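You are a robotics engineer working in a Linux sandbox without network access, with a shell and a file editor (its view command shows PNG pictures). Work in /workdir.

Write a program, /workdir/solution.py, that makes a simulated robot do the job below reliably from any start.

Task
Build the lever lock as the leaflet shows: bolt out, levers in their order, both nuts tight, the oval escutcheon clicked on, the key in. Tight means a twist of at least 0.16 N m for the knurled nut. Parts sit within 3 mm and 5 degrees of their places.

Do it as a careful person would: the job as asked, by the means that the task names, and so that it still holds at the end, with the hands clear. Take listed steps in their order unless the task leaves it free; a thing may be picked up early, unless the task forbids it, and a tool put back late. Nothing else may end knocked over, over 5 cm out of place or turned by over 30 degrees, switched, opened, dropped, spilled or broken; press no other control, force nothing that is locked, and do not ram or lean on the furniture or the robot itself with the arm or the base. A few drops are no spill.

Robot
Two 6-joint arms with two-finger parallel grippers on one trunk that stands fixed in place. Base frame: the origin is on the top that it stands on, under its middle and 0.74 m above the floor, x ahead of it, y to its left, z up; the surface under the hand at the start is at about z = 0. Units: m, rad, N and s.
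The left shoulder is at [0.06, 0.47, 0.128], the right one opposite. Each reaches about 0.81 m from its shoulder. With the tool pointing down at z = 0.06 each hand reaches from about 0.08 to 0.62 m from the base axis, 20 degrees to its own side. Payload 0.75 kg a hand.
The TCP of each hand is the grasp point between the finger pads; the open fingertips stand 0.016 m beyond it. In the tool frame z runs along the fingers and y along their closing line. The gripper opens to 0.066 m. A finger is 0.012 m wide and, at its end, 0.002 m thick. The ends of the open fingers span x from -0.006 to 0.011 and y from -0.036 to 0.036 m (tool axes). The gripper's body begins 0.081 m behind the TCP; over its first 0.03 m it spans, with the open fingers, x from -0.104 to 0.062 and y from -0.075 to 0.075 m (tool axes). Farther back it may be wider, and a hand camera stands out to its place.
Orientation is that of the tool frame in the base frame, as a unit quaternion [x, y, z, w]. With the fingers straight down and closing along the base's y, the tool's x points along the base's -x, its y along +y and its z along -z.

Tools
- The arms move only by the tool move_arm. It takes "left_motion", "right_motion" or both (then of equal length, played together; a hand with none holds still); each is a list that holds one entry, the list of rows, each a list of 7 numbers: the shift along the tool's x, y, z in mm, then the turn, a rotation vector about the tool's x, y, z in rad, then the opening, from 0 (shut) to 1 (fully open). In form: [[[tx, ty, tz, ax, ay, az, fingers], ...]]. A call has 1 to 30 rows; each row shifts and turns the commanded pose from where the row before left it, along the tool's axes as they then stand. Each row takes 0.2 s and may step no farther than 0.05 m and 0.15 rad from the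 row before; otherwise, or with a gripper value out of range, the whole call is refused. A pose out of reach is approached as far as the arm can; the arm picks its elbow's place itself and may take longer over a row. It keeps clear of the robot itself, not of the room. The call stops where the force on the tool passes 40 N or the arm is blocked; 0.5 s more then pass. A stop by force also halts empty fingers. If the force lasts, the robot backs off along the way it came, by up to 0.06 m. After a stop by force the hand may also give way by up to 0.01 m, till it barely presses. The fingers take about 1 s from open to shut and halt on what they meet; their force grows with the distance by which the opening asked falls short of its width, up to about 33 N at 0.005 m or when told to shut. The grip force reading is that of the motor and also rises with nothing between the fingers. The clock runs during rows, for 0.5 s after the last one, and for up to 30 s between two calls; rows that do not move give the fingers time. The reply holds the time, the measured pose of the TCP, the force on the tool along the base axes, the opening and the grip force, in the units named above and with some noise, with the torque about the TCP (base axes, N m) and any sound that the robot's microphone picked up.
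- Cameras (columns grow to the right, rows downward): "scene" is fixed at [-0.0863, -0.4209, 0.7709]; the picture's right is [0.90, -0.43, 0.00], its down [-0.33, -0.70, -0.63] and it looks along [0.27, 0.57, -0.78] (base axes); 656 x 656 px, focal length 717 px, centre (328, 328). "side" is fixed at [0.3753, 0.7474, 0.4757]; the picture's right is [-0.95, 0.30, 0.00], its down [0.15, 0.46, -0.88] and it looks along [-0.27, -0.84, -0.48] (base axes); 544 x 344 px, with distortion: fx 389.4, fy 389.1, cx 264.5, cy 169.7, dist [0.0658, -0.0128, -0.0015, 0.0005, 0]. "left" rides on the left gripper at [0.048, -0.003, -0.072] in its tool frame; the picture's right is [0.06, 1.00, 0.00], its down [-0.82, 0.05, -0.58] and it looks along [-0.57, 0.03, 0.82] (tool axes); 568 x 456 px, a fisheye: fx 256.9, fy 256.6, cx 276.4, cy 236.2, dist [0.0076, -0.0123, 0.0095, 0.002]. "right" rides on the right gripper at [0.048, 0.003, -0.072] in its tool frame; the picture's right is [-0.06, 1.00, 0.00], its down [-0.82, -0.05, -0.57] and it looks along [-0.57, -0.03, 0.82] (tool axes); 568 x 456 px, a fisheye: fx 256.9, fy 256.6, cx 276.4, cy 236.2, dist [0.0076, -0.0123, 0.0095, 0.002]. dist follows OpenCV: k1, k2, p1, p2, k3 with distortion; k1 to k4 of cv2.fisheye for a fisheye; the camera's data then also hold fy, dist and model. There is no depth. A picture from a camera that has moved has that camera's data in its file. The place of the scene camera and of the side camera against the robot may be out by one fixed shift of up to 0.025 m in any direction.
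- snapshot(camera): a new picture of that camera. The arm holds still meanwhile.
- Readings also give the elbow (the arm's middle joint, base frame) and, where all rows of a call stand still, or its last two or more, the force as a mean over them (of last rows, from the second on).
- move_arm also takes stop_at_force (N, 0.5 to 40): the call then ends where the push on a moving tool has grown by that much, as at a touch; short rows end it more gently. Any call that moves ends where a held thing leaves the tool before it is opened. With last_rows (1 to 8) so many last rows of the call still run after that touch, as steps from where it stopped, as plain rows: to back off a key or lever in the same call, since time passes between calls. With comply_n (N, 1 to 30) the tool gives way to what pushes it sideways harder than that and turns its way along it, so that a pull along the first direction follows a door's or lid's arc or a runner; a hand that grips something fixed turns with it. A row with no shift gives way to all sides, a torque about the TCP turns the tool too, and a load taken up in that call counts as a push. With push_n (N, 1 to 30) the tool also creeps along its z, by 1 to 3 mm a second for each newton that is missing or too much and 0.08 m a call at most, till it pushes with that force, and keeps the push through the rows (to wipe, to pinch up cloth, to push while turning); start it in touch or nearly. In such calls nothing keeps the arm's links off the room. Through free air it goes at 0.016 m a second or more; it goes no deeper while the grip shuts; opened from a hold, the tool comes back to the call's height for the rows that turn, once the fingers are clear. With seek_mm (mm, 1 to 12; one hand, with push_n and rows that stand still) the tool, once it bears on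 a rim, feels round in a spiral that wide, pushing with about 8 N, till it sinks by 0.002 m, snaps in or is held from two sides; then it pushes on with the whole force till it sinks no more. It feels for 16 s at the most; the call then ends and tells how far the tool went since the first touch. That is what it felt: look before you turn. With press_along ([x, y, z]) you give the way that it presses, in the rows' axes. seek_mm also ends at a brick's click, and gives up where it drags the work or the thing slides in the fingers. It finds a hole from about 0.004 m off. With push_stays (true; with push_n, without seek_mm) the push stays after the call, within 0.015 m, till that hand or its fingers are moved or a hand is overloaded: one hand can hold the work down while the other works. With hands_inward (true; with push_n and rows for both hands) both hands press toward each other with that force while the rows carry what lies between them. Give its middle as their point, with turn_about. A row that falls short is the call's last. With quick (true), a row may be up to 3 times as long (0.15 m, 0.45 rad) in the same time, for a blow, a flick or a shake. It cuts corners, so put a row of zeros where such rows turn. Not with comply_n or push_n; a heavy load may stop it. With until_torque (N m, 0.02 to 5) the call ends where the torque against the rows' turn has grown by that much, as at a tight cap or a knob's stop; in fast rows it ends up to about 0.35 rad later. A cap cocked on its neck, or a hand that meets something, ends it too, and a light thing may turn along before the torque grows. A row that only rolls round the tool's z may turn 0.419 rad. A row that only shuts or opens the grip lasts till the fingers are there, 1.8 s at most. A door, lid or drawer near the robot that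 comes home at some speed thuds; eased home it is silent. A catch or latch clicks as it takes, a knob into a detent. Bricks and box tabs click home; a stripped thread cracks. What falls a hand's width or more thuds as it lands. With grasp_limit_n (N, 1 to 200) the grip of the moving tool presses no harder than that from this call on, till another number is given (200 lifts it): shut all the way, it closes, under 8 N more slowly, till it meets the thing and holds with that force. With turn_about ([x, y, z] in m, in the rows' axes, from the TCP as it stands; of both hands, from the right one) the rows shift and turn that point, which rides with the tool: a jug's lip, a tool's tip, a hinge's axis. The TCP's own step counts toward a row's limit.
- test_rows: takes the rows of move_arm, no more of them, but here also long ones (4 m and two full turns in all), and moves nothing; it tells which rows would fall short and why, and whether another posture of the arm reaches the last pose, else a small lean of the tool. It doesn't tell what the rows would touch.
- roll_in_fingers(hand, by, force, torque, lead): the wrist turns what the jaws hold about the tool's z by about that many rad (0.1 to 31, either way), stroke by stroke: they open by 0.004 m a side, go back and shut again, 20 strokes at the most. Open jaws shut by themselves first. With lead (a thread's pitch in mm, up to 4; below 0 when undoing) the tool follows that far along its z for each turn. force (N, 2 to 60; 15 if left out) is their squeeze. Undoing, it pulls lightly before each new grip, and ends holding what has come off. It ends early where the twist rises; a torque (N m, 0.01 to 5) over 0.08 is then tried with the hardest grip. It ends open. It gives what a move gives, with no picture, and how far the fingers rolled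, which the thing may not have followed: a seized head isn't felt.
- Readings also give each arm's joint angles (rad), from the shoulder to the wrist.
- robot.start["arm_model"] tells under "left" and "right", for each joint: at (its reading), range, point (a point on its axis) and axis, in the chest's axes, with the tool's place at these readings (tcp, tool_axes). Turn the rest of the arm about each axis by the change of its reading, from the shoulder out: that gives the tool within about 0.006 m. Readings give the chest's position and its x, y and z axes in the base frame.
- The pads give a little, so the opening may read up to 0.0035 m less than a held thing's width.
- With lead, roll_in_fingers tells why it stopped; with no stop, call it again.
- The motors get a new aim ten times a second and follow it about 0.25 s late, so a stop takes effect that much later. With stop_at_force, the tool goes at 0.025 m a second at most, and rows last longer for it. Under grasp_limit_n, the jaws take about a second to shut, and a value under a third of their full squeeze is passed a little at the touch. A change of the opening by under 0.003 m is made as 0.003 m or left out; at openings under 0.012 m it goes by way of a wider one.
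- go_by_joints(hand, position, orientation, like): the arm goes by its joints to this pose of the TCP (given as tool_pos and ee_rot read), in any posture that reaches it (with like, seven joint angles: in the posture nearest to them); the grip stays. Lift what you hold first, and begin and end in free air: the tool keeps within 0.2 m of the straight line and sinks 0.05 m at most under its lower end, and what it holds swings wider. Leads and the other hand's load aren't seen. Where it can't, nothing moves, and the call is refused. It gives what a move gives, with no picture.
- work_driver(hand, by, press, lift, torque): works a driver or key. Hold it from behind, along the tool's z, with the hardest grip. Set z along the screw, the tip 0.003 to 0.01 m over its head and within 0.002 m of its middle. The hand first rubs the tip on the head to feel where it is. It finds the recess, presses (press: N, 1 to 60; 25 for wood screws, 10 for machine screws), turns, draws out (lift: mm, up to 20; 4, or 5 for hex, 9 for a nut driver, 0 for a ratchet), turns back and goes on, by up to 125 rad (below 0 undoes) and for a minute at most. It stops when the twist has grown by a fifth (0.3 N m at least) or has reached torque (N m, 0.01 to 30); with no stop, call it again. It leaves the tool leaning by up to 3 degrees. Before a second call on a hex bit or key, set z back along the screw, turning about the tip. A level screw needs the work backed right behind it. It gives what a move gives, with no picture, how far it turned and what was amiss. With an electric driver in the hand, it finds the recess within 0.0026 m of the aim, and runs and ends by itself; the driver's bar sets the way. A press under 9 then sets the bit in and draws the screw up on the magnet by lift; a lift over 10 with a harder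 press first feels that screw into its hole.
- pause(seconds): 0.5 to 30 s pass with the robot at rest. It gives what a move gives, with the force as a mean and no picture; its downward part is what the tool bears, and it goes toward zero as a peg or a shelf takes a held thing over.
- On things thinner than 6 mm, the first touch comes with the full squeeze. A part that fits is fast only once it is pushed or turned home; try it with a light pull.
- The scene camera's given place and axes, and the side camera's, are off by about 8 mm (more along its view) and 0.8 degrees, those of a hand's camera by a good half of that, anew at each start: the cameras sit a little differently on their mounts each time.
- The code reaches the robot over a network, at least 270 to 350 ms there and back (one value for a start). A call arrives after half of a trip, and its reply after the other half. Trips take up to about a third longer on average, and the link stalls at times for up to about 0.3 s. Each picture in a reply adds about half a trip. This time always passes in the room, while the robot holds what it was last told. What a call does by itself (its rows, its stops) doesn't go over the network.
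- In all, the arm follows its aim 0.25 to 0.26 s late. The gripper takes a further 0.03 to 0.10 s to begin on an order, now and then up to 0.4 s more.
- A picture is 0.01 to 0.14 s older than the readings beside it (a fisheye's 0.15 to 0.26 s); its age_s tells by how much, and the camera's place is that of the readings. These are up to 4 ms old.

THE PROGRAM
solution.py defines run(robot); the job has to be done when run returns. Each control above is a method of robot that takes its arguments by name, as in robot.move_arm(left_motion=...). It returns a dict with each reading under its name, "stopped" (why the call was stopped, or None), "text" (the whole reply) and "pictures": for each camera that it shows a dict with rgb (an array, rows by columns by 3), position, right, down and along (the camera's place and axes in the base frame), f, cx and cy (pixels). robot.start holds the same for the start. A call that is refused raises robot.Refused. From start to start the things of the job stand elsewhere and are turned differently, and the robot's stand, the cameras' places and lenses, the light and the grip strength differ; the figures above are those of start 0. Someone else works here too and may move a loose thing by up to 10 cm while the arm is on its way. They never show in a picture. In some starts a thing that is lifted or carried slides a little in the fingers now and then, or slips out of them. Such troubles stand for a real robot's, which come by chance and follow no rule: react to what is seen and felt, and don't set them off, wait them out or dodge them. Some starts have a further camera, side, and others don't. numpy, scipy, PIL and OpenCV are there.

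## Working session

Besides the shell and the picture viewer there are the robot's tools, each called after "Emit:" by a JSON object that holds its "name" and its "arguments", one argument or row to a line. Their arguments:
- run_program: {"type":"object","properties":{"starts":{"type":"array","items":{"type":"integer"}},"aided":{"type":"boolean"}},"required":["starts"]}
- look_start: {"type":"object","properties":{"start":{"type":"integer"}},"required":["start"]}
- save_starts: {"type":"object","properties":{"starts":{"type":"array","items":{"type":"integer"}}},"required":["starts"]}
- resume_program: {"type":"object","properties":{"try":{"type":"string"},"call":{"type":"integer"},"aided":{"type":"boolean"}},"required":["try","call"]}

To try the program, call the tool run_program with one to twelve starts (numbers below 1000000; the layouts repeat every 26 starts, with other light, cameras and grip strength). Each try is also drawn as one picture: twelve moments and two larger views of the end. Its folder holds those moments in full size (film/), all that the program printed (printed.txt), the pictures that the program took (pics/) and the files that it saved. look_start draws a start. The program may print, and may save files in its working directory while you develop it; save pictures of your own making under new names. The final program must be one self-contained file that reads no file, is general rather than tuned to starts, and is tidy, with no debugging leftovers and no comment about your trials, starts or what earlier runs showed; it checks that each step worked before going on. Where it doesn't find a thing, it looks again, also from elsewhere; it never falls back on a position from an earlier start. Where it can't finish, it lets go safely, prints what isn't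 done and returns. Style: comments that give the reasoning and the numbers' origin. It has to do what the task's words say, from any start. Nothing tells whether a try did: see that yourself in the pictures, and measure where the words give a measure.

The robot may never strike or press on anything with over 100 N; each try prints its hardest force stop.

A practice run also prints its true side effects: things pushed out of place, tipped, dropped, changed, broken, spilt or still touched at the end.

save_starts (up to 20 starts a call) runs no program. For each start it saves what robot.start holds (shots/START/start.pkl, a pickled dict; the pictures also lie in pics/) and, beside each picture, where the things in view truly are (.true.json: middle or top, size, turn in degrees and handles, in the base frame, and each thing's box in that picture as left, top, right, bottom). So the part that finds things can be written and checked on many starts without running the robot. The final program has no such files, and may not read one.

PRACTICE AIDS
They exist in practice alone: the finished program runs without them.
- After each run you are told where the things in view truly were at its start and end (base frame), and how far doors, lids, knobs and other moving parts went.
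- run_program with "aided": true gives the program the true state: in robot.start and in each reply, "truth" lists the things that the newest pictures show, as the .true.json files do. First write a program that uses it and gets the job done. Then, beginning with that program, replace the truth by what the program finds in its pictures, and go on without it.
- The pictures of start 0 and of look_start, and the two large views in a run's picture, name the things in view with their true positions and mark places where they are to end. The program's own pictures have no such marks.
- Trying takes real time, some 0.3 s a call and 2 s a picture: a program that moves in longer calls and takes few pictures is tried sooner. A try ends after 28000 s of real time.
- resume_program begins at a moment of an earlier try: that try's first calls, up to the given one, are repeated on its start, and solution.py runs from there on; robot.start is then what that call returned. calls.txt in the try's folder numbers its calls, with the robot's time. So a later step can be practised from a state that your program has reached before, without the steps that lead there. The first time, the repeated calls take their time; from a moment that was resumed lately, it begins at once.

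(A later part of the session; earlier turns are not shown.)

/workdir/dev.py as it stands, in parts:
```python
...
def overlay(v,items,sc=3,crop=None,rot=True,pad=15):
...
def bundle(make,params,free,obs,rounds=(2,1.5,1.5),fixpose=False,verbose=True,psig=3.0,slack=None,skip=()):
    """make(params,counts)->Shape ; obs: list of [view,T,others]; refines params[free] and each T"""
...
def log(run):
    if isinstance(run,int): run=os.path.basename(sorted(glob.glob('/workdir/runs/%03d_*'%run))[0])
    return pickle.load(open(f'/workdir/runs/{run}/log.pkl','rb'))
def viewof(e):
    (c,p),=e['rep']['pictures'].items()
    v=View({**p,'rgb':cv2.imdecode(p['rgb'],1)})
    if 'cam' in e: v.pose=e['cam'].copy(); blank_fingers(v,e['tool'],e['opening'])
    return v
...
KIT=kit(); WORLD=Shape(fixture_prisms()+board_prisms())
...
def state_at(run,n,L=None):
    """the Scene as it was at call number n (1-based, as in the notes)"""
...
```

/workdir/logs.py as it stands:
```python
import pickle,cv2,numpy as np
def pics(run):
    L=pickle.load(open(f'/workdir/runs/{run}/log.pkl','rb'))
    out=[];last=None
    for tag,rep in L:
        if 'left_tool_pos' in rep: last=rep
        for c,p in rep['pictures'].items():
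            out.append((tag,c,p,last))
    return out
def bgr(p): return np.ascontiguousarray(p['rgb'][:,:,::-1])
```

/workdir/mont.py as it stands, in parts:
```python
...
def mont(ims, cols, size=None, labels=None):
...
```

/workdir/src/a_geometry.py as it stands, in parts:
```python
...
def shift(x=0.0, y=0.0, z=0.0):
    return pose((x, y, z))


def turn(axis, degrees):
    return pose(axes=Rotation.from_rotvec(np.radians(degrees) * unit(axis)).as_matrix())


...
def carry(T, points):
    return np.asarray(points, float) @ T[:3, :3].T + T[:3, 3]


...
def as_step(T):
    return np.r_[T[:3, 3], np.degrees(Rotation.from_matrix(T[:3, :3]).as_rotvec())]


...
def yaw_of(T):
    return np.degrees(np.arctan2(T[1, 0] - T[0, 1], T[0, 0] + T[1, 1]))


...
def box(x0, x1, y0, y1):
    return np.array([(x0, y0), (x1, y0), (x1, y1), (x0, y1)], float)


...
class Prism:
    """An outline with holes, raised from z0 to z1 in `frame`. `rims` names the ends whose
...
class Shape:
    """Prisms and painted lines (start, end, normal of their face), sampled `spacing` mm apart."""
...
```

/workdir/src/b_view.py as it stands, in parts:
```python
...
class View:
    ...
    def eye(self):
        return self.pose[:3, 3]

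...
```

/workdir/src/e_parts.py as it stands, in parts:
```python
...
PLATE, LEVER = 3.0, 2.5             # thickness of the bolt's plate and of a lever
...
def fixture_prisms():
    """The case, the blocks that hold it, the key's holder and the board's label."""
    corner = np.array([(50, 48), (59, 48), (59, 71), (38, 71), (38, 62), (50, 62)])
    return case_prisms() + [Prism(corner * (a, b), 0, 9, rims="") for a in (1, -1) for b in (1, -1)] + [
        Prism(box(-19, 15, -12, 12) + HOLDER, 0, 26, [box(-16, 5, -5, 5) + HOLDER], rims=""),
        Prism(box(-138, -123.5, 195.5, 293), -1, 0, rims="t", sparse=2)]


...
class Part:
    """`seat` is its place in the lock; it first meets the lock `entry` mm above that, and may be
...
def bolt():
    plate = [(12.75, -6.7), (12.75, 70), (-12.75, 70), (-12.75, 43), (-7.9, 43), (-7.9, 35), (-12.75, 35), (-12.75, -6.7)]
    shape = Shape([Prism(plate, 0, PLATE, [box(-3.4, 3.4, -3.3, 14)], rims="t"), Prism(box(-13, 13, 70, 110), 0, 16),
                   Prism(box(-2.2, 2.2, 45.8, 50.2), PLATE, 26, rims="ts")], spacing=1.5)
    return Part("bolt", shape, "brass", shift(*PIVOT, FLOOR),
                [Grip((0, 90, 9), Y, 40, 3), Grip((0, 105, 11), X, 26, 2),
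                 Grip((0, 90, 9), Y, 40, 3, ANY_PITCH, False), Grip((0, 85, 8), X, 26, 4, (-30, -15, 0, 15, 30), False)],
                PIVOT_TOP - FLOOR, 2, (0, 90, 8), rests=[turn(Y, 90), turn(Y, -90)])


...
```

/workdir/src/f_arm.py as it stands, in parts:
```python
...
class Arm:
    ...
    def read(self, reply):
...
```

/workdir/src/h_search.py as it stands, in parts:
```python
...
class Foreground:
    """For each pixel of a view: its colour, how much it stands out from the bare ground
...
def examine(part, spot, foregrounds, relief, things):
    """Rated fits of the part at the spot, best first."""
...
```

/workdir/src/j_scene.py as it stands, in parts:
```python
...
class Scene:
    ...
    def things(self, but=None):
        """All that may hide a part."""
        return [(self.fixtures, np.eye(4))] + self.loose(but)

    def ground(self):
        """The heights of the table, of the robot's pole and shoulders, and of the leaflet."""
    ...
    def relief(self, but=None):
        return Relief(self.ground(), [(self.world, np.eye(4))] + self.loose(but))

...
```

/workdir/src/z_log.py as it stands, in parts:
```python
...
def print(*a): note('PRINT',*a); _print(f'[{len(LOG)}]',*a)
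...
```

```bash
cd /workdir && cat > t.py <<'E'
from dev import *
L=log('017_start9')
ims=[]
for n in (87,90,94,102,113,143):
    e=L[n-1]; v=viewof(e); i,T,s=e['fits'][-1]
    tr=[t for t in e['rep']['truth'] if t['name']=='lock bolt'][0]; print(n,tr['centre'],tr.get('size'),tr['yaw'],tr['tilt'],as_step(T))
    ims.append(overlay(v,[(KIT[2].shape,T)],3,True,pad=15))
mont(ims,3,'v/a.png') if False else None
import inspect as I; print(open('mont.py').read())
cv2.imwrite('v/a.png',np.vstack([np.hstack([cv2.resize(im,(600,500)) for im in ims[k:k+3]]) for k in (0,3)]))
E
python t.py
```

```text
87 [0.355, -0.003, 0.025] [0.117, 0.026, 0.026] -90.0 0 [  93.34 -184.18    2.25   -0.     -0.     -0.31]
90 [0.355, -0.003, 0.025] [0.117, 0.026, 0.026] -90.0 0 [  94.37 -183.81    3.63   -1.24   -0.02    0.03]
94 [0.355, -0.003, 0.025] [0.117, 0.026, 0.026] -90.0 0 [  94.47 -182.63    2.53   -0.76    0.01    0.08]
102 [0.284, 0.144, 0.067] [0.117, 0.026, 0.026] -90.0 1 [ 22.83 -37.47  44.17  -0.68  -0.57  -0.27]
113 [0.282, 0.148, 0.028] [0.117, 0.026, 0.026] -90.0 1 [ 21.54 -33.79   6.13  -0.59  -0.24   0.1 ]
143 [0.284, 0.146, 0.028] [0.117, 0.026, 0.026] -90.0 0 [ 21.95 -35.68   5.35  -0.39  -0.01  -0.35]
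import cv2, numpy as np
def mont(ims, cols, size=None, labels=None):
    out=[]
    for i,im in enumerate(ims):
        if isinstance(im,str): im=cv2.imread(im)
        if size: im=cv2.resize(im,size,interpolation=cv2.INTER_AREA if size[0]<im.shape[1] else cv2.INTER_CUBIC)
        im=im.copy()
        if labels: cv2.putText(im,str(labels[i]),(4,18),0,0.6,(0,255,255),2)
        out.append(im)
    h=max(o.shape[0] for o in out); w=max(o.shape[1] for o in out)
    rows=(len(out)+cols-1)//cols
    M=np.zeros((rows*h,cols*w,3),np.uint8)
    for i,o in enumerate(out):
        M[(i//cols)*h:(i//cols)*h+o.shape[0],(i%cols)*w:(i%cols)*w+o.shape[1]]=o
    return M
```

View /workdir/v/a.png

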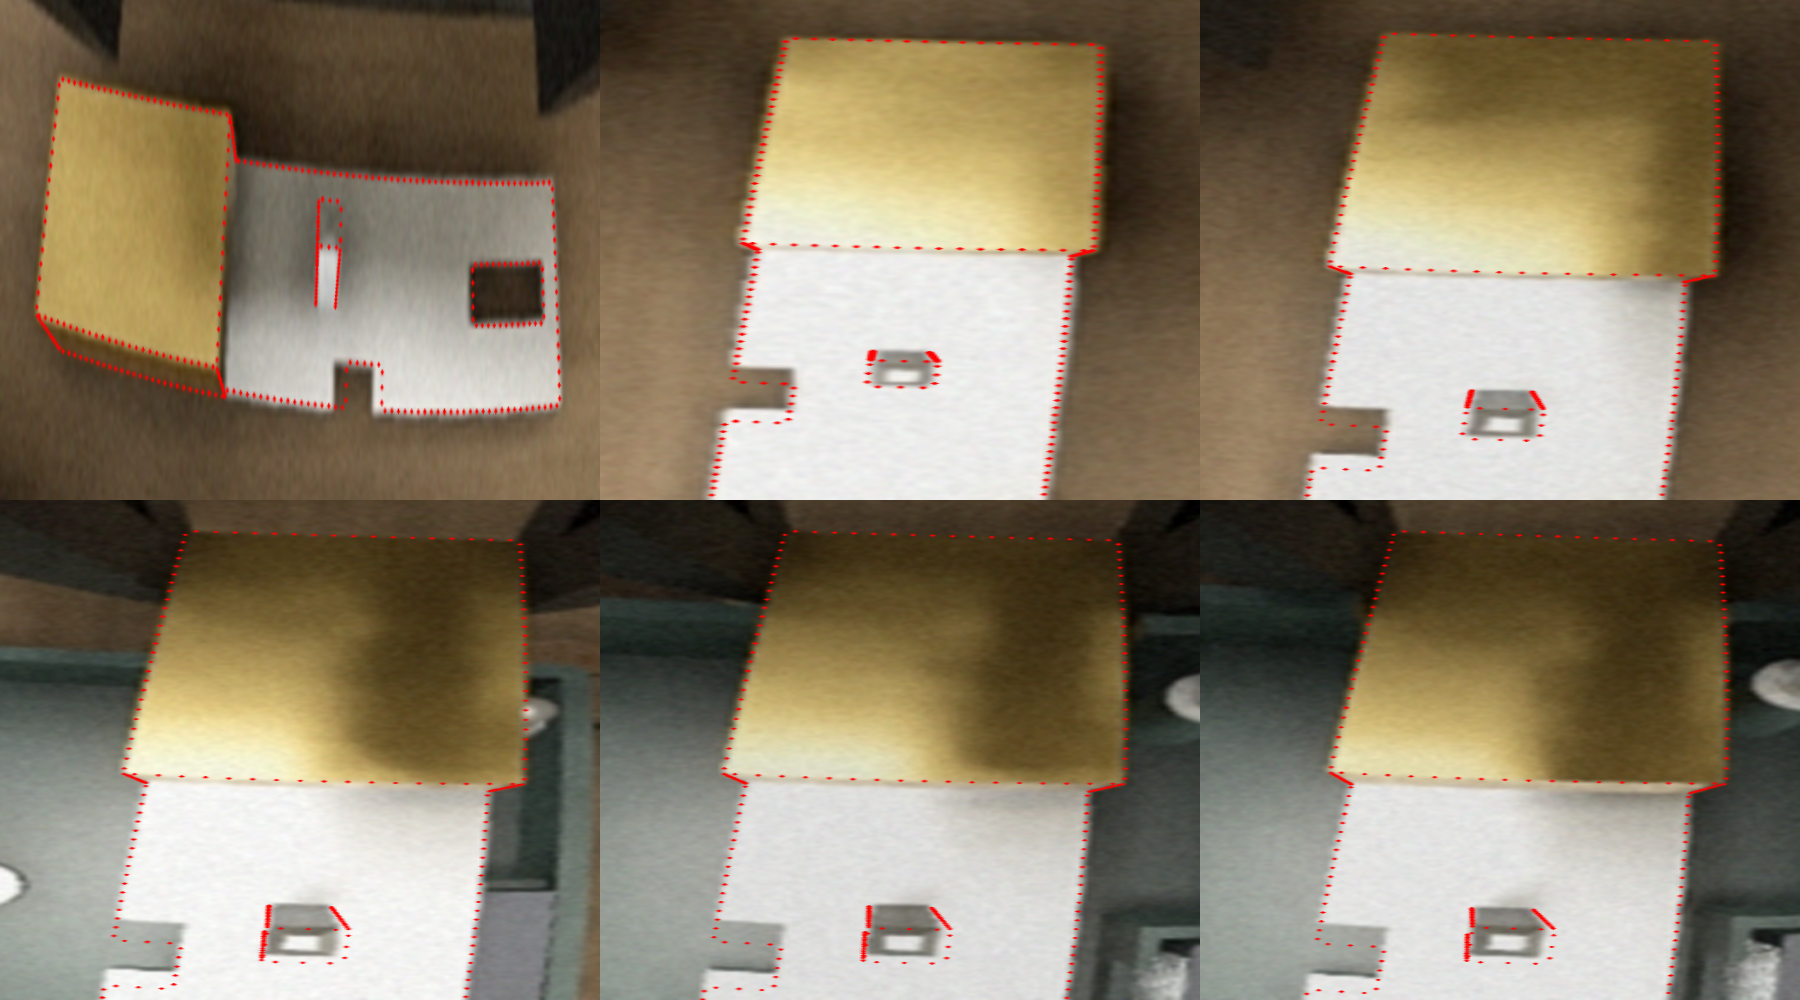

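```bash
cd /workdir && cat > s15.py <<'E'
import re,glob,sys,numpy as np,collections
np.set_printoptions(precision=2,suppress=True,linewidth=170)
D=collections.defaultdict(list)
for f in sorted(sum((glob.glob(f'runs/{r}_*/notes.txt') for r in sys.argv[1:]),[])):
    for l in open(f):
        m=re.match(r'\[\d+\]\s+(track|hand) ([a-z ]+?) (\d\.\d\d) n\d+.*err \[(.*?)\] yaw (\S+) tilt (\S+)/(\S+)',l)
        if m and float(m[3])>0.45:
            e=np.array(m[4].split(),float)
            if np.abs(e).max()<6 and float(m[7])<3: D[m[2],m[1]].append((f,np.r_[e,float(m[3])]))
for k in sorted(D):
    per=collections.defaultdict(list)
    for f,e in D[k]: per[f].append(e)
    A=np.array([np.median(v,0) for v in per.values()])
    print(f'{k[0]:14s}{k[1]:6s}',len(A),'median',np.median(A,0),'z by run',np.round(A[:,2],1))
E
python s15.py 015 016 017
```

```text
black lever   hand   6 median [-1.95  1.8   0.3   0.76] z by run [0.4 0.2 0.4 0.1 0.1 0.4]
black lever   track  6 median [-1.35  1.7   1.1   0.91] z by run [1.  0.9 1.2 0.9 2.  1.2]
blue lever    hand   6 median [-1.75  1.73  0.2   0.82] z by run [0.2 0.2 0.  0.4 0.3 0.2]
blue lever    track  6 median [-1.85  1.55  0.9   0.95] z by run [0.8 1.  1.  1.  0.8 0.8]
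bolt          hand   8 median [-1.25  1.05  1.95  0.75] z by run [1.4 1.6 2.  2.  1.9 2.2 2.2 1.9]
bolt          track  8 median [-0.62  0.08  2.77  0.85] z by run [0.6 2.1 2.7 3.4 2.7 3.7 2.8 3.1]
cap           hand   2 median [-1.7   2.23  0.83  0.71] z by run [0.8 0.8]
cap           track  5 median [-1.4   1.4   1.5   0.73] z by run [1.3 1.5 1.7 1.4 1.6]
escutcheon    hand   1 median [-1.6   1.1  -1.    0.79] z by run [-1.]
escutcheon    track  1 median [-0.3   0.5  -0.2   0.96] z by run [-0.2]
green lever   track  4 median [-1.25  1.25  0.6   0.93] z by run [ 1.   0.2 -0.   1. ]
key           hand   1 median [-0.95 -0.65 -1.8   0.59] z by run [-1.8]
key           track  1 median [-1.25 -1.75 -1.25  0.46] z by run [-1.2]
nut           hand   1 median [ 0.1   1.3  -0.6   0.75] z by run [-0.6]
nut           track  1 median [-0.2  1.   0.   0.8] z by run [0.]
purple lever  hand   6 median [-1.8   1.42  0.15  0.82] z by run [0.1 0.5 0.  0.2 0.2 0.2]
purple lever  track  6 median [-1.65  1.12  1.1   0.94] z by run [1.1 1.1 1.1 1.3 1.2 1. ]
red lever     hand   7 median [-1.6   1.7   0.5   0.86] z by run [0.5 0.4 0.2 0.2 0.6 0.9 0.6]
red lever     track  7 median [-1.15  1.7   1.    0.94] z by run [1.  1.3 1.1 0.7 2.  0.8 0.8]
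spring comb   hand   11 median [-0.3   0.1  -0.2   0.77] z by run [ 1.3  1.5 -0.4  1.2 -0.6 -0.1 -0.6 -0.2 -0.8 -0.2 -0.8]
spring comb   track  11 median [0.2  0.2  0.3  0.68] z by run [ 0.4  0.4  0.   0.5 -0.1  0.6 -0.3  0.3  0.5 -0.8 -0.3]
ward block    hand   6 median [-0.2  -0.12  0.3   0.86] z by run [0.3 0.6 0.2 0.3 0.3 0.2]
ward block    track  6 median [-0.25 -0.15  1.    0.88] z by run [0.2 1.2 0.8 1.2 0.6 1.6]
white lever   hand   6 median [-2.1   1.98  0.28  0.81] z by run [0.4 0.2 0.4 0.2 0.3 0.2]
white lever   track  6 median [-1.8   1.1   0.8   0.91] z by run [0.7 1.3 1.  0.9 0.4 0.5]
```

```bash
cd /workdir && cat > m_bolt.py <<'E'
from dev import *
def make(p,counts):
    w=p['w']
    plate=[(w,p['y0']),(w,p['h0']),(-w,p['h0']),(-w,p['n1']),(p['nx'],p['n1']),(p['nx'],p['n0']),(-w,p['n0']),(-w,p['y0'])]
    return Shape([Prism(plate,0,p['t'],[box(-p['sw'],p['sw'],-3.3,p['s1'])],rims='t'),Prism(box(-p['hw'],p['hw'],p['h0'],p['h1']),0,p['hz']),
      Prism(box(-p['uw'],p['uw'],p['u0'],p['u1']),p['t'],p['uz'],rims='ts')],spacing=1.5,counts=counts)
P=dict(w=12.75,y0=-6.7,h0=70,h1=110,n1=43,n0=35,nx=-7.9,t=3,sw=3.4,s1=14,hw=13,hz=16,uw=2.2,u0=45.8,u1=50.2,uz=26)
obs=[]
for run in [f'017_start{s}' for s in (8,9,1,2,3,4,13,21)]:
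    L=log(run); got=0; seat=0
    C=np.r_[np.array([t for e in L for t in e['rep'].get('truth') or [] if t['name']=='lever lock case'][0]['centre'][:2])*1000,12]
    for n,e in enumerate(L):
        for i,T,s in e.get('fits',[]):
            if i!=2: continue
            tr=[t for t in e['rep']['truth'] if t['name']=='lock bolt']
            if not tr or tr[0]['tilt']>0: continue
            c=np.array(tr[0]['centre'])*1000-C
            v=viewof(e)
            if e['hold'] is None and c[2]==13 and got<4:
                got+=1; obs.append([v,shift(*T[:2,3],0)@turn(Z,yaw_of(T)),[]]); print(run,n+1,'rest',as_step(T))
            elif c[2]==16 and seat<2 and abs(c[0]-22)<3:
                seat+=1; obs.append([v,shift(*T[:2,3],3)@turn(Z,yaw_of(T)),[(Shape(fixture_prisms()),np.eye(4))]]); print(run,n+1,'seat',as_step(T))
pickle.dump(obs,open('v/bolt.pkl','wb'))
free=[k for k in P if k not in ('hw',)]
P.update(w=13,hz=18,n1=45,n0=37)
P=bundle(make,P,free,obs,rounds=(4,3,2,1.5,1.5),slack=[3,3,0.4,0.2,0.2,3])
print(np.array([as_step(o[1])[2:5] for o in obs]).T)
S=make(P,None)
cv2.imwrite('v/a.png',mont([overlay(v,[(S,T)],3,True) for v,T,_ in obs[::4][:9]],3,(600,450)))
E
python m_bolt.py | tail -12
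```

```text
017_start21 220 rest [  90.61 -241.28    3.96   -0.8    -0.11   -0.18]
017_start21 237 rest [  90.42 -240.47    2.65    0.      0.     -0.18]
w=13.06(0.02) y0=-6.78(0.11) h0=70.64(0.16) h1=110.54(0.18) n1=46.67(0.15) n0=37.93(0.14) nx=-8.06(0.03) t=4.03(0.22) sw=3.48(0.04) s1=15.28(0.13) hz=18.20(0.15) uw=2.02(0.03) u0=46.63(0.14) u1=50.71(0.15) uz=25.08(0.31)
rms [0.14 0.16 0.16 0.18 0.16 0.18 0.18 0.18 0.17 0.2  0.2  0.19 0.21 0.19 0.2  0.18 0.17 0.18 0.18 0.19 0.17 0.23 0.21 0.12 0.19 0.18 0.19 0.18 0.17 0.16 0.17 0.19 0.18
 0.16 0.17 0.18 0.2  0.18 0.17 0.17 0.21 0.2  0.19 0.2 ] glare [ 0.39  0.24  0.19  0.08  0.16  0.46  0.29  0.18  0.05  0.04  0.05  0.32 -0.23  0.18  0.18  0.19  0.13  0.02  0.09  0.37  0.04  0.44  0.35  0.33 -0.02 -0.05  0.33  0.36
  0.25  0.01  0.09  0.36  0.1   0.06  0.05  0.22 -0.06 -0.04  0.09  0.05  0.34  0.36  0.35  0.34]
[[ 0.29  0.07 -0.03  2.74  2.74  0.43 -0.01  0.11 -0.11  2.78  2.82  0.28  2.87  2.74 -0.23 -0.06 -0.04  2.69  2.65  0.49 -0.68  0.67  0.76  0.1   2.59  2.58  0.76
   0.18  0.31  2.7   2.75  0.22 -0.13 -0.01  0.04  0.2   2.91  2.71  2.65  2.65  0.41  0.14  0.32  0.33]
 [ 0.08 -0.   -0.02 -0.05 -0.08  0.05  0.08  0.03 -0.02 -0.06 -0.02  0.07 -0.04 -0.02  0.09 -0.03  0.   -0.12 -0.15  0.12  0.01  0.    0.03  0.14 -0.11 -0.13  0.09
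   0.07  0.09 -0.1  -0.14  0.08  0.06  0.03  0.03  0.1   0.04 -0.15 -0.12 -0.14  0.07  0.04  0.11  0.07]
 [ 0.05  0.02  0.02  0.04 -0.03 -0.02 -0.04  0.01  0.03 -0.1  -0.1  -0.02 -0.01 -0.03 -0.02  0.01  0.05 -0.01  0.01  0.01  0.07  0.03  0.07 -0.    0.07 -0.05 -0.01
  -0.   -0.04 -0.01 -0.07 -0.02 -0.02 -0.01  0.01 -0.02  0.05  0.01  0.   -0.03 -0.01  0.   -0.02 -0.01]]
```

View /workdir/v/a.png

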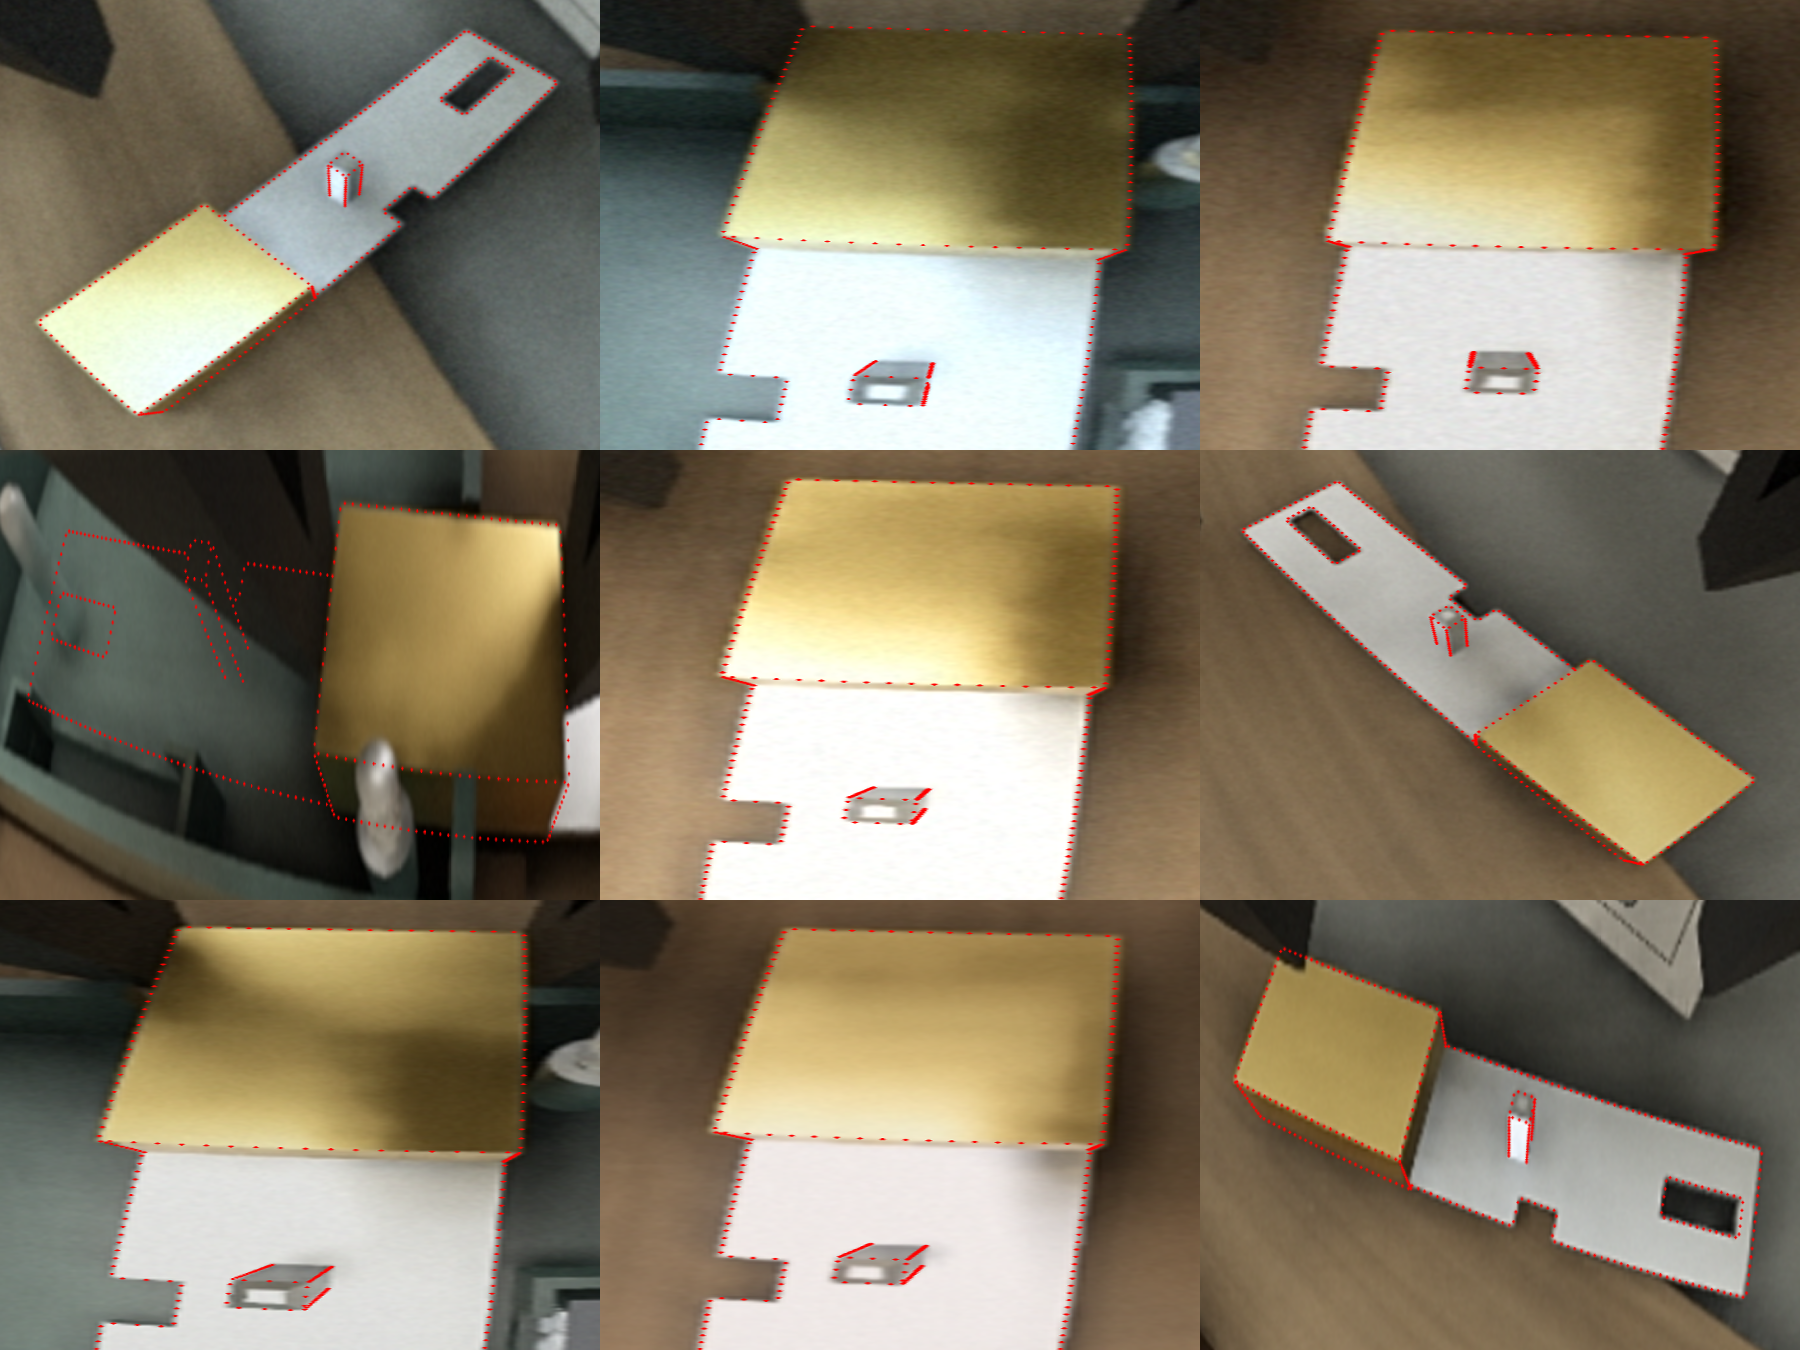

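```bash
cd /workdir && awk '/===== bolt/,/===== red/' runs/017_start1/notes.txt | grep -v "world\|move " | cut -c1-210 | head -70
```

```text
[157] ===== bolt 848 s
[157] -- find
[159]   examine bolt at [143.  93.   6.] 1 [(1.05, 28), (0.82, 28), (0.82, 28), (0.61, 0)] | err [  3.1 -76.6  -0.5] yaw 180.0 tilt 28.0/28
[159] inspect bolt True [148.1  55.4   5.5] y2 t28
[159] take left 10.8 lean 28 [  -3.69   90.     23.01 -180.      0.      0.  ] 56 None 0.1s
[159] -- pick
[161]   track bolt 0.52 n283 d [-1.51 -0.2   0.21  0.25  3.82  0.01] | err [  2.8 -76.9   0.1] yaw 179.9 tilt 31.9/28
[161]   rating 0.57
[164]   track bolt 0.57 n265 d [ 0.61  0.08 -0.18  0.47 -2.62 -0.1 ] | err [  3.  -76.9   0.3] yaw 179.7 tilt 29.3/28
[169] grip 0 -> 39.3 33.0
[171]   hand bolt 0.50 n200  d [ 0.15 -0.01  0.06 -0.05 -0.46 -0.66] seat [119.24  39.73   4.67   1.49  29.31   1.26] | err [  1.9 -76.9  -0.4] yaw -179.7 tilt 29.3/29
[171] -- lead_in
[173]   hand bolt 0.46 n199  d [ 0.08  0.15 -0.13  1.09  0.01  0.33] seat [ 3.91  2.2  39.95 -0.87 -0.38  0.41] | err [  0.5 -77.    2.2] yaw -179.6 tilt 1.0/1
[177]   hand bolt 0.43 n200  d [-0.07 -0.28  0.38 -0.04 -0.27  0.05] seat [ 0.18  0.37 33.54 -0.06 -0.29  0.17] | err [ -0.  -77.    1.5] yaw -179.8 tilt 0.3/1
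[179]   hand bolt 0.43 n192  d [ 0.21  0.18 -0.5  -0.5  -0.01 -0.18] seat [-1.07  1.14 20.66  0.7   0.03  0.02] | err [ -0.1 -76.4   0.3] yaw -180.0 tilt 0.7/1
[181]   hand bolt 0.49 n185  d [-0.01  0.03  0.    0.13 -0.01  0.04] seat [-0.3  -0.29 12.9  -0.05  0.11  0.16] | err [  0.6 -76.6   0.9] yaw -179.8 tilt 0.1/0
[183]   hand bolt 0.46 n164  d [ 0.   -0.03 -0.03 -0.35  0.07 -0.1 ] seat [-0.18  0.55  0.52  0.26  0.02  0.03] | err [ -0.2 -76.9   0.8] yaw -180.0 tilt 0.3/0
[185] grip 43 -> 43.5 0.1
[187] grip 66.0 -> 66.0 0.0
[187] -- check_seat
[188]   track bolt 0.42 n252 d [-0.59  1.09  1.71 -0.13  0.39 -0.47] | err [ -0.1 -77.2   2.6] yaw 179.5 tilt 0.4/2
[190]   track bolt 0.41 n519 d [-0.02  0.85  3.57 -1.46  0.32 -0.06] | err [  0.1 -77.2   3.3] yaw 179.9 tilt 1.5/2
[193]   track bolt 0.40 n766 d [-0.16  0.9   3.32 -1.35  0.27 -0.13] | err [  0.  -77.2   3.1] yaw 179.9 tilt 1.4/2
[193] PRINT Trouble: the bolt is not down in its place
[193] -- put_away
[194] grip 70.0 -> 66.0 0.1
[195] -- put_away
[195] -- find
[197]   examine bolt at [22. 57. 12.] 1 [(1.12, 0), (1.09, 0), (0.45, 89), (0.41, 89)] | err [ 0.2 -0.4  1.8] yaw 0.0 tilt 0.1/2
[197] inspect bolt True [22.2 95.6 16.8] y-180 t0
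[197] take left 9.3 lean 0 [  3.15  90.    22.     0.   180.     0.  ] 56 None 0.0s
[197] -- pick
[200]   track bolt 0.83 n279 d [-0.08  0.61 -3.09  2.13 -0.29 -0.19] | err [ 0.1 -0.5  0.6] yaw -0.2 tilt 2.2/2
[200]   rating 0.95
[202]   track bolt 0.82 n222 d [ 0.1   0.59 -2.32  2.31 -0.32 -0.01] | err [ 0.1 -0.5  0.4] yaw -0.2 tilt 2.3/2
[207] grip 0 -> 39.6 32.7
[209]   hand bolt 0.66 n204  d [ 0.15  0.16  1.42  0.63  0.1  -0.67] seat [  1.14 182.41  17.81   0.46   0.21 179.  ] | err [ 0.3 -0.2  1.9] yaw -1.0 tilt 0.3/1
[209] -- lead_in
[212]   hand bolt 0.59 n206  d [-0.21  0.11  0.29  0.11  0.12  0.08] seat [-3.    0.3  37.96  0.16  0.05 -0.33] | err [-0.7 -0.1  2.1] yaw -0.3 tilt 0.2/1
[216]   hand bolt 0.62 n206  d [-0.04 -0.12  0.13 -0.31 -0.16 -0.12] seat [ 0.3   0.01 33.32 -0.38  0.43  0.07] | err [-1.7  0.7  3. ] yaw -0.9 tilt 0.6/1
[218]   hand bolt 0.69 n200  d [ 0.06 -0.27  0.4  -0.7   0.58  0.6 ] seat [ 2.52 -2.66 29.65 -1.34 -0.8   0.55] | err [-0.2  0.3  1.4] yaw -0.5 tilt 1.6/2
[218] -- wiggle
[221]   hand bolt 0.68 n200  d [ 0.   -0.2   0.37 -1.03 -0.15 -0.05] seat [ 1.66 -3.06 29.75 -2.01 -0.36  0.1 ] | err [-0.5  0.   0.9] yaw 0.1 tilt 2.0/3
[221] -- wiggle
[224]   hand bolt 0.66 n200  d [-0.03  0.04  0.01 -0.08  0.17 -0.01] seat [ 1.74 -4.37 29.79 -1.17 -0.83 -0.08] | err [-0.4  0.5  0.7] yaw -0.1 tilt 1.4/2
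[226]   hand bolt 0.64 n199  d [-0.06  0.    0.15  0.19  0.14  0.05] seat [ 1.95 -4.13 32.68 -0.9  -1.01 -0.08] | err [-0.2  0.7  0.9] yaw -0.1 tilt 1.4/2
[228]   hand bolt 0.66 n199  d [ 0.02 -0.01 -0.01 -0.02 -0.1  -0.03] seat [ 0.19  0.69 33.09  0.02 -0.06 -0.19] | err [-0.7  0.3  1.1] yaw -0.2 tilt 0.1/1
[230]   hand bolt 0.69 n196  d [ 0.02 -0.02 -0.07 -0.16 -0.16 -0.07] seat [-0.33  0.34 23.51 -0.12  0.29 -0.15] | err [-0.1  1.   1.4] yaw -0.2 tilt 0.3/1
[232]   hand bolt 0.69 n187  d [-0.02  0.06  0.07  0.09  0.11  0.04] seat [-0.56 -1.54 14.01  0.29  0.04 -0.  ] | err [-0.5  0.   1.3] yaw -0.0 tilt 0.3/1
[234]   hand bolt 0.72 n185  d [ 0.01  0.01  0.03  0.12 -0.02 -0.  ] seat [ 0.01 -0.19  1.35  0.16  0.07 -0.09] | err [-0.9  0.4  1.5] yaw -0.1 tilt 0.2/1
[236] grip 43 -> 43.5 0.0
[238] grip 66.0 -> 66.0 0.1
[238] -- check_seat
[239]   track bolt 0.79 n256 d [ 0.08  0.27  0.67  0.37 -0.45 -0.15] | err [0.1 0.8 1. ] yaw -0.1 tilt 0.6/0
[239] ===== red lever 1148 s
```

```bash
cd /workdir && cat > t.py <<'E'
from dev import *
src=open('m_bolt.py').read(); exec(src[src.index('def make'):src.index('obs=[]')])
obs=pickle.load(open('v/bolt.pkl','rb'))
obs=[o for o in obs if abs(yaw_of(o[1]))>20 or o[1][2,3]<1 or True]
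del obs[12:14]
P.update(w=13,hz=18,n1=46,n0=37.4,t=3,h0=70,h1=110,y0=-7.4,u0=46,u1=50,s1=15)
src=src.replace("-3.3,p['s1']","p['s0'],p['s1']"); exec(src[src.index('def make'):src.index('P=dict')]); P['s0']=-3.8
for o in obs: o[1]=o[1]@shift(0,0.6)
P=bundle(make,P,[k for k in P if k not in ('hw','t','h0')],obs,rounds=(3,2,1.5,1.5),slack=[3,3,0.4,0.2,0.2,3])
print(np.array([as_step(o[1])[2] for o in obs]).T)
E
python t.py; python - <<'E'
import re
p='/workdir/src/e_parts.py'; s=open(p).read()
a=s.index("    plate = [(12.75"); b=s.index('    return Part("bolt"')
s=s[:a]+'''    plate = [(13.1, -7.4), (13.1, 70), (-13.1, 70), (-13.1, 46), (-8.1, 46), (-8.1, 37.3), (-13.1, 37.3), (-13.1, -7.4)]
    shape = Shape([Prism(plate, 0, PLATE, [box(-3.5, 3.5, -3.8, 14.7)], rims="t"), Prism(box(-13, 13, 70, 110), 0, 18),
                   Prism(box(-2, 2, 46, 50), PLATE, 25.5, rims="ts")], spacing=1.5)
'''+s[b:]
open(p,'w').write(s)
E
cat > t2.py <<'E'
from dev import *
L=log('017_start1'); sc=state_at('017_start1',158,L); e=L[158]; v=viewof(e); p=sc.parts[2]
print(as_step(p.pose)); F=[Foreground(v,sc.ground())]
fs=examine(p,carry(p.pose,p.mark),F,sc.relief(p),sc.things(p))
for f in fs[:5]: print(f.rating,f.support,as_step(f.pose))
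cv2.imwrite('v/a.png',mont([overlay(v,[(p.shape,e['fits'][-1][1])],2),overlay(v,[(p.shape,fs[0].pose)],2)],2,(900,720)))
E
python t2.py
```

```text
w=13.14(0.02) y0=-7.89(0.08) h1=109.99(0.05) n1=45.92(0.06) n0=37.00(0.07) nx=-8.09(0.03) sw=3.54(0.04) s1=14.32(0.10) hz=17.81(0.11) uw=2.07(0.03) u0=45.81(0.06) u1=49.98(0.05) uz=24.29(0.29) s0=-4.50(0.12)
rms [0.15 0.16 0.16 0.18 0.16 0.17 0.2  0.18 0.18 0.21 0.21 0.19 0.21 0.18 0.17 0.18 0.18 0.19 0.17 0.24 0.24 0.13 0.19 0.18 0.2  0.18 0.18 0.16 0.17 0.19 0.22 0.16 0.17
 0.18 0.2  0.18 0.17 0.16 0.2  0.21 0.2  0.2 ] glare [0.42 0.3  0.28 0.19 0.25 0.5  0.32 0.22 0.13 0.13 0.13 0.36 0.2  0.25 0.21 0.13 0.19 0.43 0.08 0.48 0.35 0.37 0.09 0.07 0.36 0.41 0.35 0.13 0.19 0.41 0.13 0.11 0.16
 0.28 0.06 0.07 0.17 0.13 0.37 0.39 0.44 0.38]
[ 0.42  0.07  0.04  2.88  2.88  0.41 -0.05  0.1  -0.04  2.9   2.92  0.25 -0.25 -0.07  0.01  2.76  2.71  0.34 -0.63  0.59  0.62  0.1   2.7   2.68  0.77  0.2   0.36  2.82
  2.89  0.2  -0.22 -0.02  0.09  0.05  2.95  2.77  2.75  2.77  0.38  0.15  0.34  0.3 ]
[ 136.69  182.8    -0.73  -43.37   -0.27 -173.08]
0.8664788930795027 0.8927637503049458 [ 137.13  183.66   -6.11  -43.14    0.6  -172.82]
0.8652437339367351 0.8915545081434755 [ 137.13  183.66   -6.08  -43.41    0.6  -172.77]
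0.7191793614706934 0.5932415506783384 [143.46   7.41 -10.42   4.91  24.68   2.52]
0.6320469315492482 0.45048625987178 [150.03   3.2  -12.04   0.08  -0.09   1.64]
0.6298938607622402 0.5113191859392294 [ 154.45  185.54   -1.19  115.87    2.91 -135.02]
```

View /workdir/v/a.png

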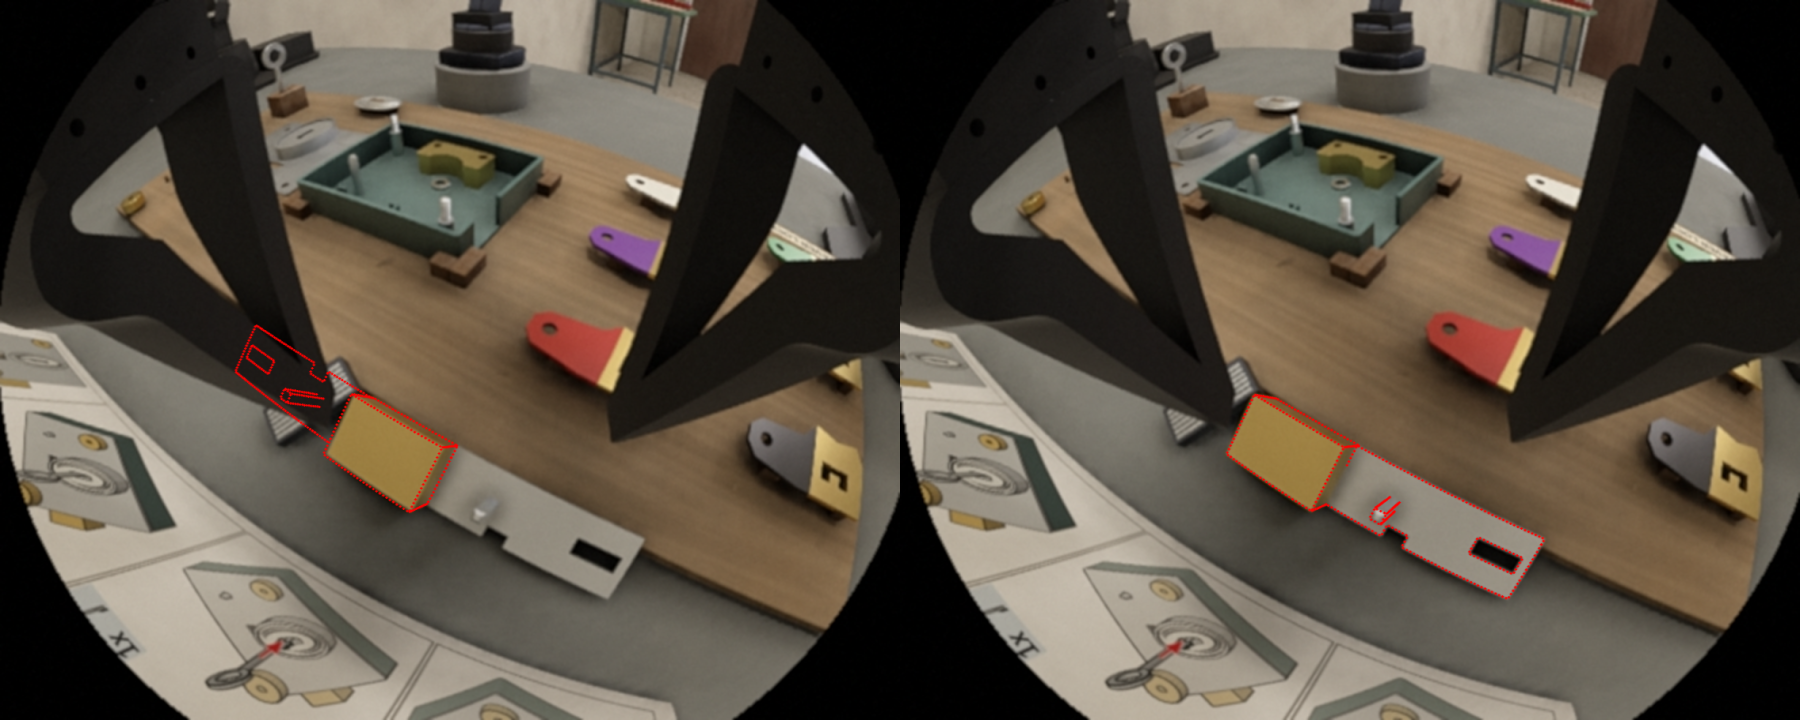

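```bash
cd /workdir && python - <<'E'
p='/workdir/src/e_parts.py'; s=open(p).read()
a=s.index("    plate = [(13.1"); b=s.index('    return Part("bolt"')
s=s[:a]+'''    plate = [(13, -7.3), (13, 70), (-13, 70), (-13, 46), (-8, 46), (-8, 37.3), (-13, 37.3), (-13, -7.3)]
    shape = Shape([Prism(plate, 0, 4, [box(-3.5, 3.5, -3.8, 14.8)], rims="t"), Prism(box(-13, 13, 70, 110), 0, 18),
                   Prism(box(-2, 2, 46, 50), 4, 25.5, rims="ts")], spacing=1.5)
'''+s[b:]
open(p,'w').write(s)
E
for s in 8 2; do awk '/===== green/,/===== cap/' runs/017_start$s/notes.txt | grep -v "world" | cut -c1-230 | head -48; echo; done
```

```text
[821] ===== green lever 4044 s
[821] take left 6.6 lean 0 [  -0.3    59.15   14.2  -127.28  127.28    0.  ] 44.6 None 0.1s
[821] -- pick
[822] move 275.8 miss [ 16.23 -18.16   7.9 ] 1.12deg F [0.7, -1.1, 0.2] open 44.9
[823]   track green lever 0.94 n187 d [ 0.29 -0.94  1.53 -0.32  0.11 -0.07] | err [-1.5  2.   1. ] yaw 0.0 tilt 0.3/0
[823]   rating 1.15
[824] move 45.1 miss [ 11.19 -12.99  28.95] 0.99deg F [0.8, -1.3, 0.5] open 44.9
[825] move 33.6 miss [ 10.99 -12.8   28.74] 0.95deg F [0.5, -1.9, 0.6] open 44.9
[826]   track green lever 0.93 n188 d [ 0.01  0.02  0.17 -0.26 -0.05  0.02] | err [-1.6  2.   1. ] yaw 0.0 tilt 0.3/0
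[827] move 44.2 miss [ 10.82 -12.69  40.54] 0.90deg F [1.0, -1.8, 0.0] open 44.9
[828] move 43.8 miss [ 10.71 -12.69  40.54] 0.89deg F [0.5, -1.4, 0.8] open 44.9
[828] PRINT Trouble: the fingers do not get down beside the green lever
[828] -- put_away
[829] grip 48.9 -> 48.8 0.0
[830] move 5.0 miss [ 0.48 -2.29  2.95] 0.53deg F [-1.3, 0.5, -0.3] open 48.8
[830] -- put_away
[830] -- find
[831] move 16.5 miss [ 0.25 -0.06  2.05] 0.54deg F [-0.4, 0.5, 1.3] open 65.7
[832]   examine green lever at [-81. 238.  13.] 1 [(1.15, 0), (0.67, 1), (0.57, 0), (0.46, 0)] | err [-1.6  2.2  0.8] yaw -0.1 tilt 0.1/0
[832] inspect green lever True [-81.6 251.2  11.8] y-0 t0
[832] take left 6.6 lean 0 [  -0.3    59.15   14.2  -127.28  127.28    0.  ] 44.6 None 0.1s
[832] -- pick
[833] move 26.4 miss [  0.09 -26.13   5.89] 0.37deg F [0.4, 0.5, -0.3] open 44.9
[834]   track green lever 0.91 n186 d [ 0.04 -0.24 -0.24  0.21 -0.03  0.06] | err [-1.6  1.9  0.7] yaw -0.0 tilt 0.2/0
[834]   rating 1.15
[835] move 46.9 miss [  0.59 -26.23  34.86] 0.30deg F [-0.9, -0.6, 1.0] open 44.9
[836] move 43.6 miss [  0.82 -25.44  34.65] 0.24deg F [-0.5, -0.4, 1.2] open 44.9
[837]   track green lever 0.92 n185 d [ 0.04 -0.03  0.24  0.07 -0.03 -0.02] | err [-1.6  1.9  1. ] yaw -0.1 tilt 0.1/0
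[838] move 52.9 miss [  1.55 -24.03  45.43] 0.28deg F [0.4, 0.2, 0.5] open 44.9
[839] move 51.4 miss [  1.26 -23.94  44.52] 0.59deg F [1.2, -0.6, 0.9] open 44.9
[839] PRINT Trouble: the fingers do not get down beside the green lever
[839] -- put_away
[840] grip 48.9 -> 48.8 0.1
[841] move 5.0 miss [ 0.61 -0.97  3.27] 0.65deg F [-0.7, -0.3, 0.3] open 48.8
[841] -- put_away
[841] -- find
[842] move 4.3 miss [0.48 0.04 2.01] 0.20deg F [0.1, -0.8, 0.4] open 65.8
[843]   examine green lever at [-81. 238.  13.] 1 [(1.15, 0), (0.74, 1), (0.5, 0), (0.49, 0)] | err [-1.6  2.   0.8] yaw -0.1 tilt 0.0/0
[843] inspect green lever True [-81.6 251.   11.8] y-0 t0
[843] take left 6.6 lean 0 [  -0.3    59.15   14.2  -127.28  127.28    0.  ] 44.6 None 0.1s
[843] -- pick
[844] move 26.0 miss [  0.01 -25.99   6.98] 0.19deg F [0.9, -1.0, -0.3] open 44.9
[845]   track green lever 0.91 n186 d [-0.05 -0.16  0.08  0.07 -0.03 -0.02] | err [-1.7  1.8  0.9] yaw -0.1 tilt 0.1/0
[845]   rating 1.16
[846] move 47.6 miss [  1.46 -24.28  36.39] 0.27deg F [0.4, -0.9, 1.5] open 44.9
[847] move 43.8 miss [  1.26 -24.09  36.08] 0.30deg F [0.1, -0.9, 1.5] open 44.9
[848]   track green lever 0.92 n186 d [ 0.17 -0.01  0.45 -0.02 -0.01  0.08] | err [-1.5  1.8  1.3] yaw -0.0 tilt 0.0/0
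[849] move 53.4 miss [  1.31 -24.03  47.24] 0.22deg F [0.0, -0.7, 0.2] open 44.9

[629] ===== green lever 3188 s
[629] PRINT Trouble: no way to take the green lever
[629] -- put_away
[630] grip 69.8 -> 65.8 0.1
[631] move 7.6 miss [-0.47  0.81 -1.91] 0.23deg F [0.6, 1.1, -1.1] open 65.8
[631] -- put_away
[631] -- find
[632] move 252.7 miss [ 3.78 -7.51  2.6 ] 1.00deg F [1.5, -1.8, 0.0] open 65.8
[633]   examine green lever at [-81. 239.  12.] 1 [(1.24, 0), (1.24, 0), (0.64, 1), (0.56, 0)] | err [-1.5  2.   1.1] yaw -0.1 tilt 0.4/0
[633] inspect green lever True [-81.5 251.   12.1] y-0 t0
[633] PRINT Trouble: no way to take the green lever
[633] -- put_away
[634] grip 69.8 -> 65.8 0.0
[635] move 5.0 miss [-1.7   0.25 -0.44] 0.50deg F [0.1, 0.2, -0.5] open 65.8
[635] -- put_away
[635] -- find
[636] move 8.5 miss [ 0.55 -4.66  4.71] 1.24deg F [0.3, -0.7, 1.6] open 65.8
[637]   examine green lever at [-81. 238.  13.] 1 [(1.26, 0), (1.26, 0), (0.58, 0), (0.58, 1)] | err [-1.6  2.   1.3] yaw -0.1 tilt 0.2/0
[637] inspect green lever True [-81.6 251.   12.3] y-0 t0
[637] PRINT Trouble: no way to take the green lever
[637] -- put_away
[638] grip 69.8 -> 65.8 0.1
[639] move 5.0 miss [-0.22 -0.82  1.17] 0.39deg F [0.2, 0.2, -0.2] open 65.8
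[639] -- put_away
[639] -- find
[640] move 11.6 miss [ 0.59 -3.81  7.86] 0.89deg F [-0.3, -0.9, 0.5] open 65.8
[641]   examine green lever at [-81. 238.  14.] 1 [(1.25, 0), (1.25, 0), (0.61, 0), (0.56, 0)] | err [-1.5  2.   1.3] yaw -0.1 tilt 0.2/0
[641] inspect green lever True [-81.5 251.   12.3] y-0 t0
[641] PRINT Trouble: no way to take the green lever
[641] -- put_away
[642] grip 69.8 -> 65.8 0.1
[643] move 5.0 miss [ 0.49 -0.45  1.3 ] 0.47deg F [-0.4, 1.0, 0.3] open 65.8
[643] -- put_away
[643] -- find
[644] move 13.9 miss [ 1.4  -2.72  6.2 ] 0.43deg F [0.0, -0.1, 1.2] open 65.8
[645]   examine green lever at [-81. 238.  14.] 1 [(1.26, 0), (1.26, 0), (0.55, 0), (0.48, 0)] | err [-1.5  1.9  1.3] yaw -0.1 tilt 0.3/0
[645] inspect green lever True [-81.5 250.9  12.3] y-0 t0
[645] PRINT Trouble: no way to take the green lever
[645] -- put_away
[646] grip 69.8 -> 65.8 0.0
[647] move 5.0 miss [ 0.73 -0.45  0.1 ] 0.17deg F [-0.4, 1.4, -0.2] open 65.8
[647] -- put_away
[647] -- find
[648] move 11.4 miss [ 1.5  -2.41  7.39] 0.39deg F [0.3, -0.1, 1.3] open 65.8
[649]   examine green lever at [-81. 238.  14.] 1 [(1.27, 0), (1.27, 0), (0.56, 1), (0.56, 0)] | err [-1.5  2.   1.3] yaw -0.1 tilt 0.1/0
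[649] inspect green lever True [-81.5 251.   12.3] y-0 t0
[649] PRINT Trouble: no way to take the green lever
[649] -- put_away
```

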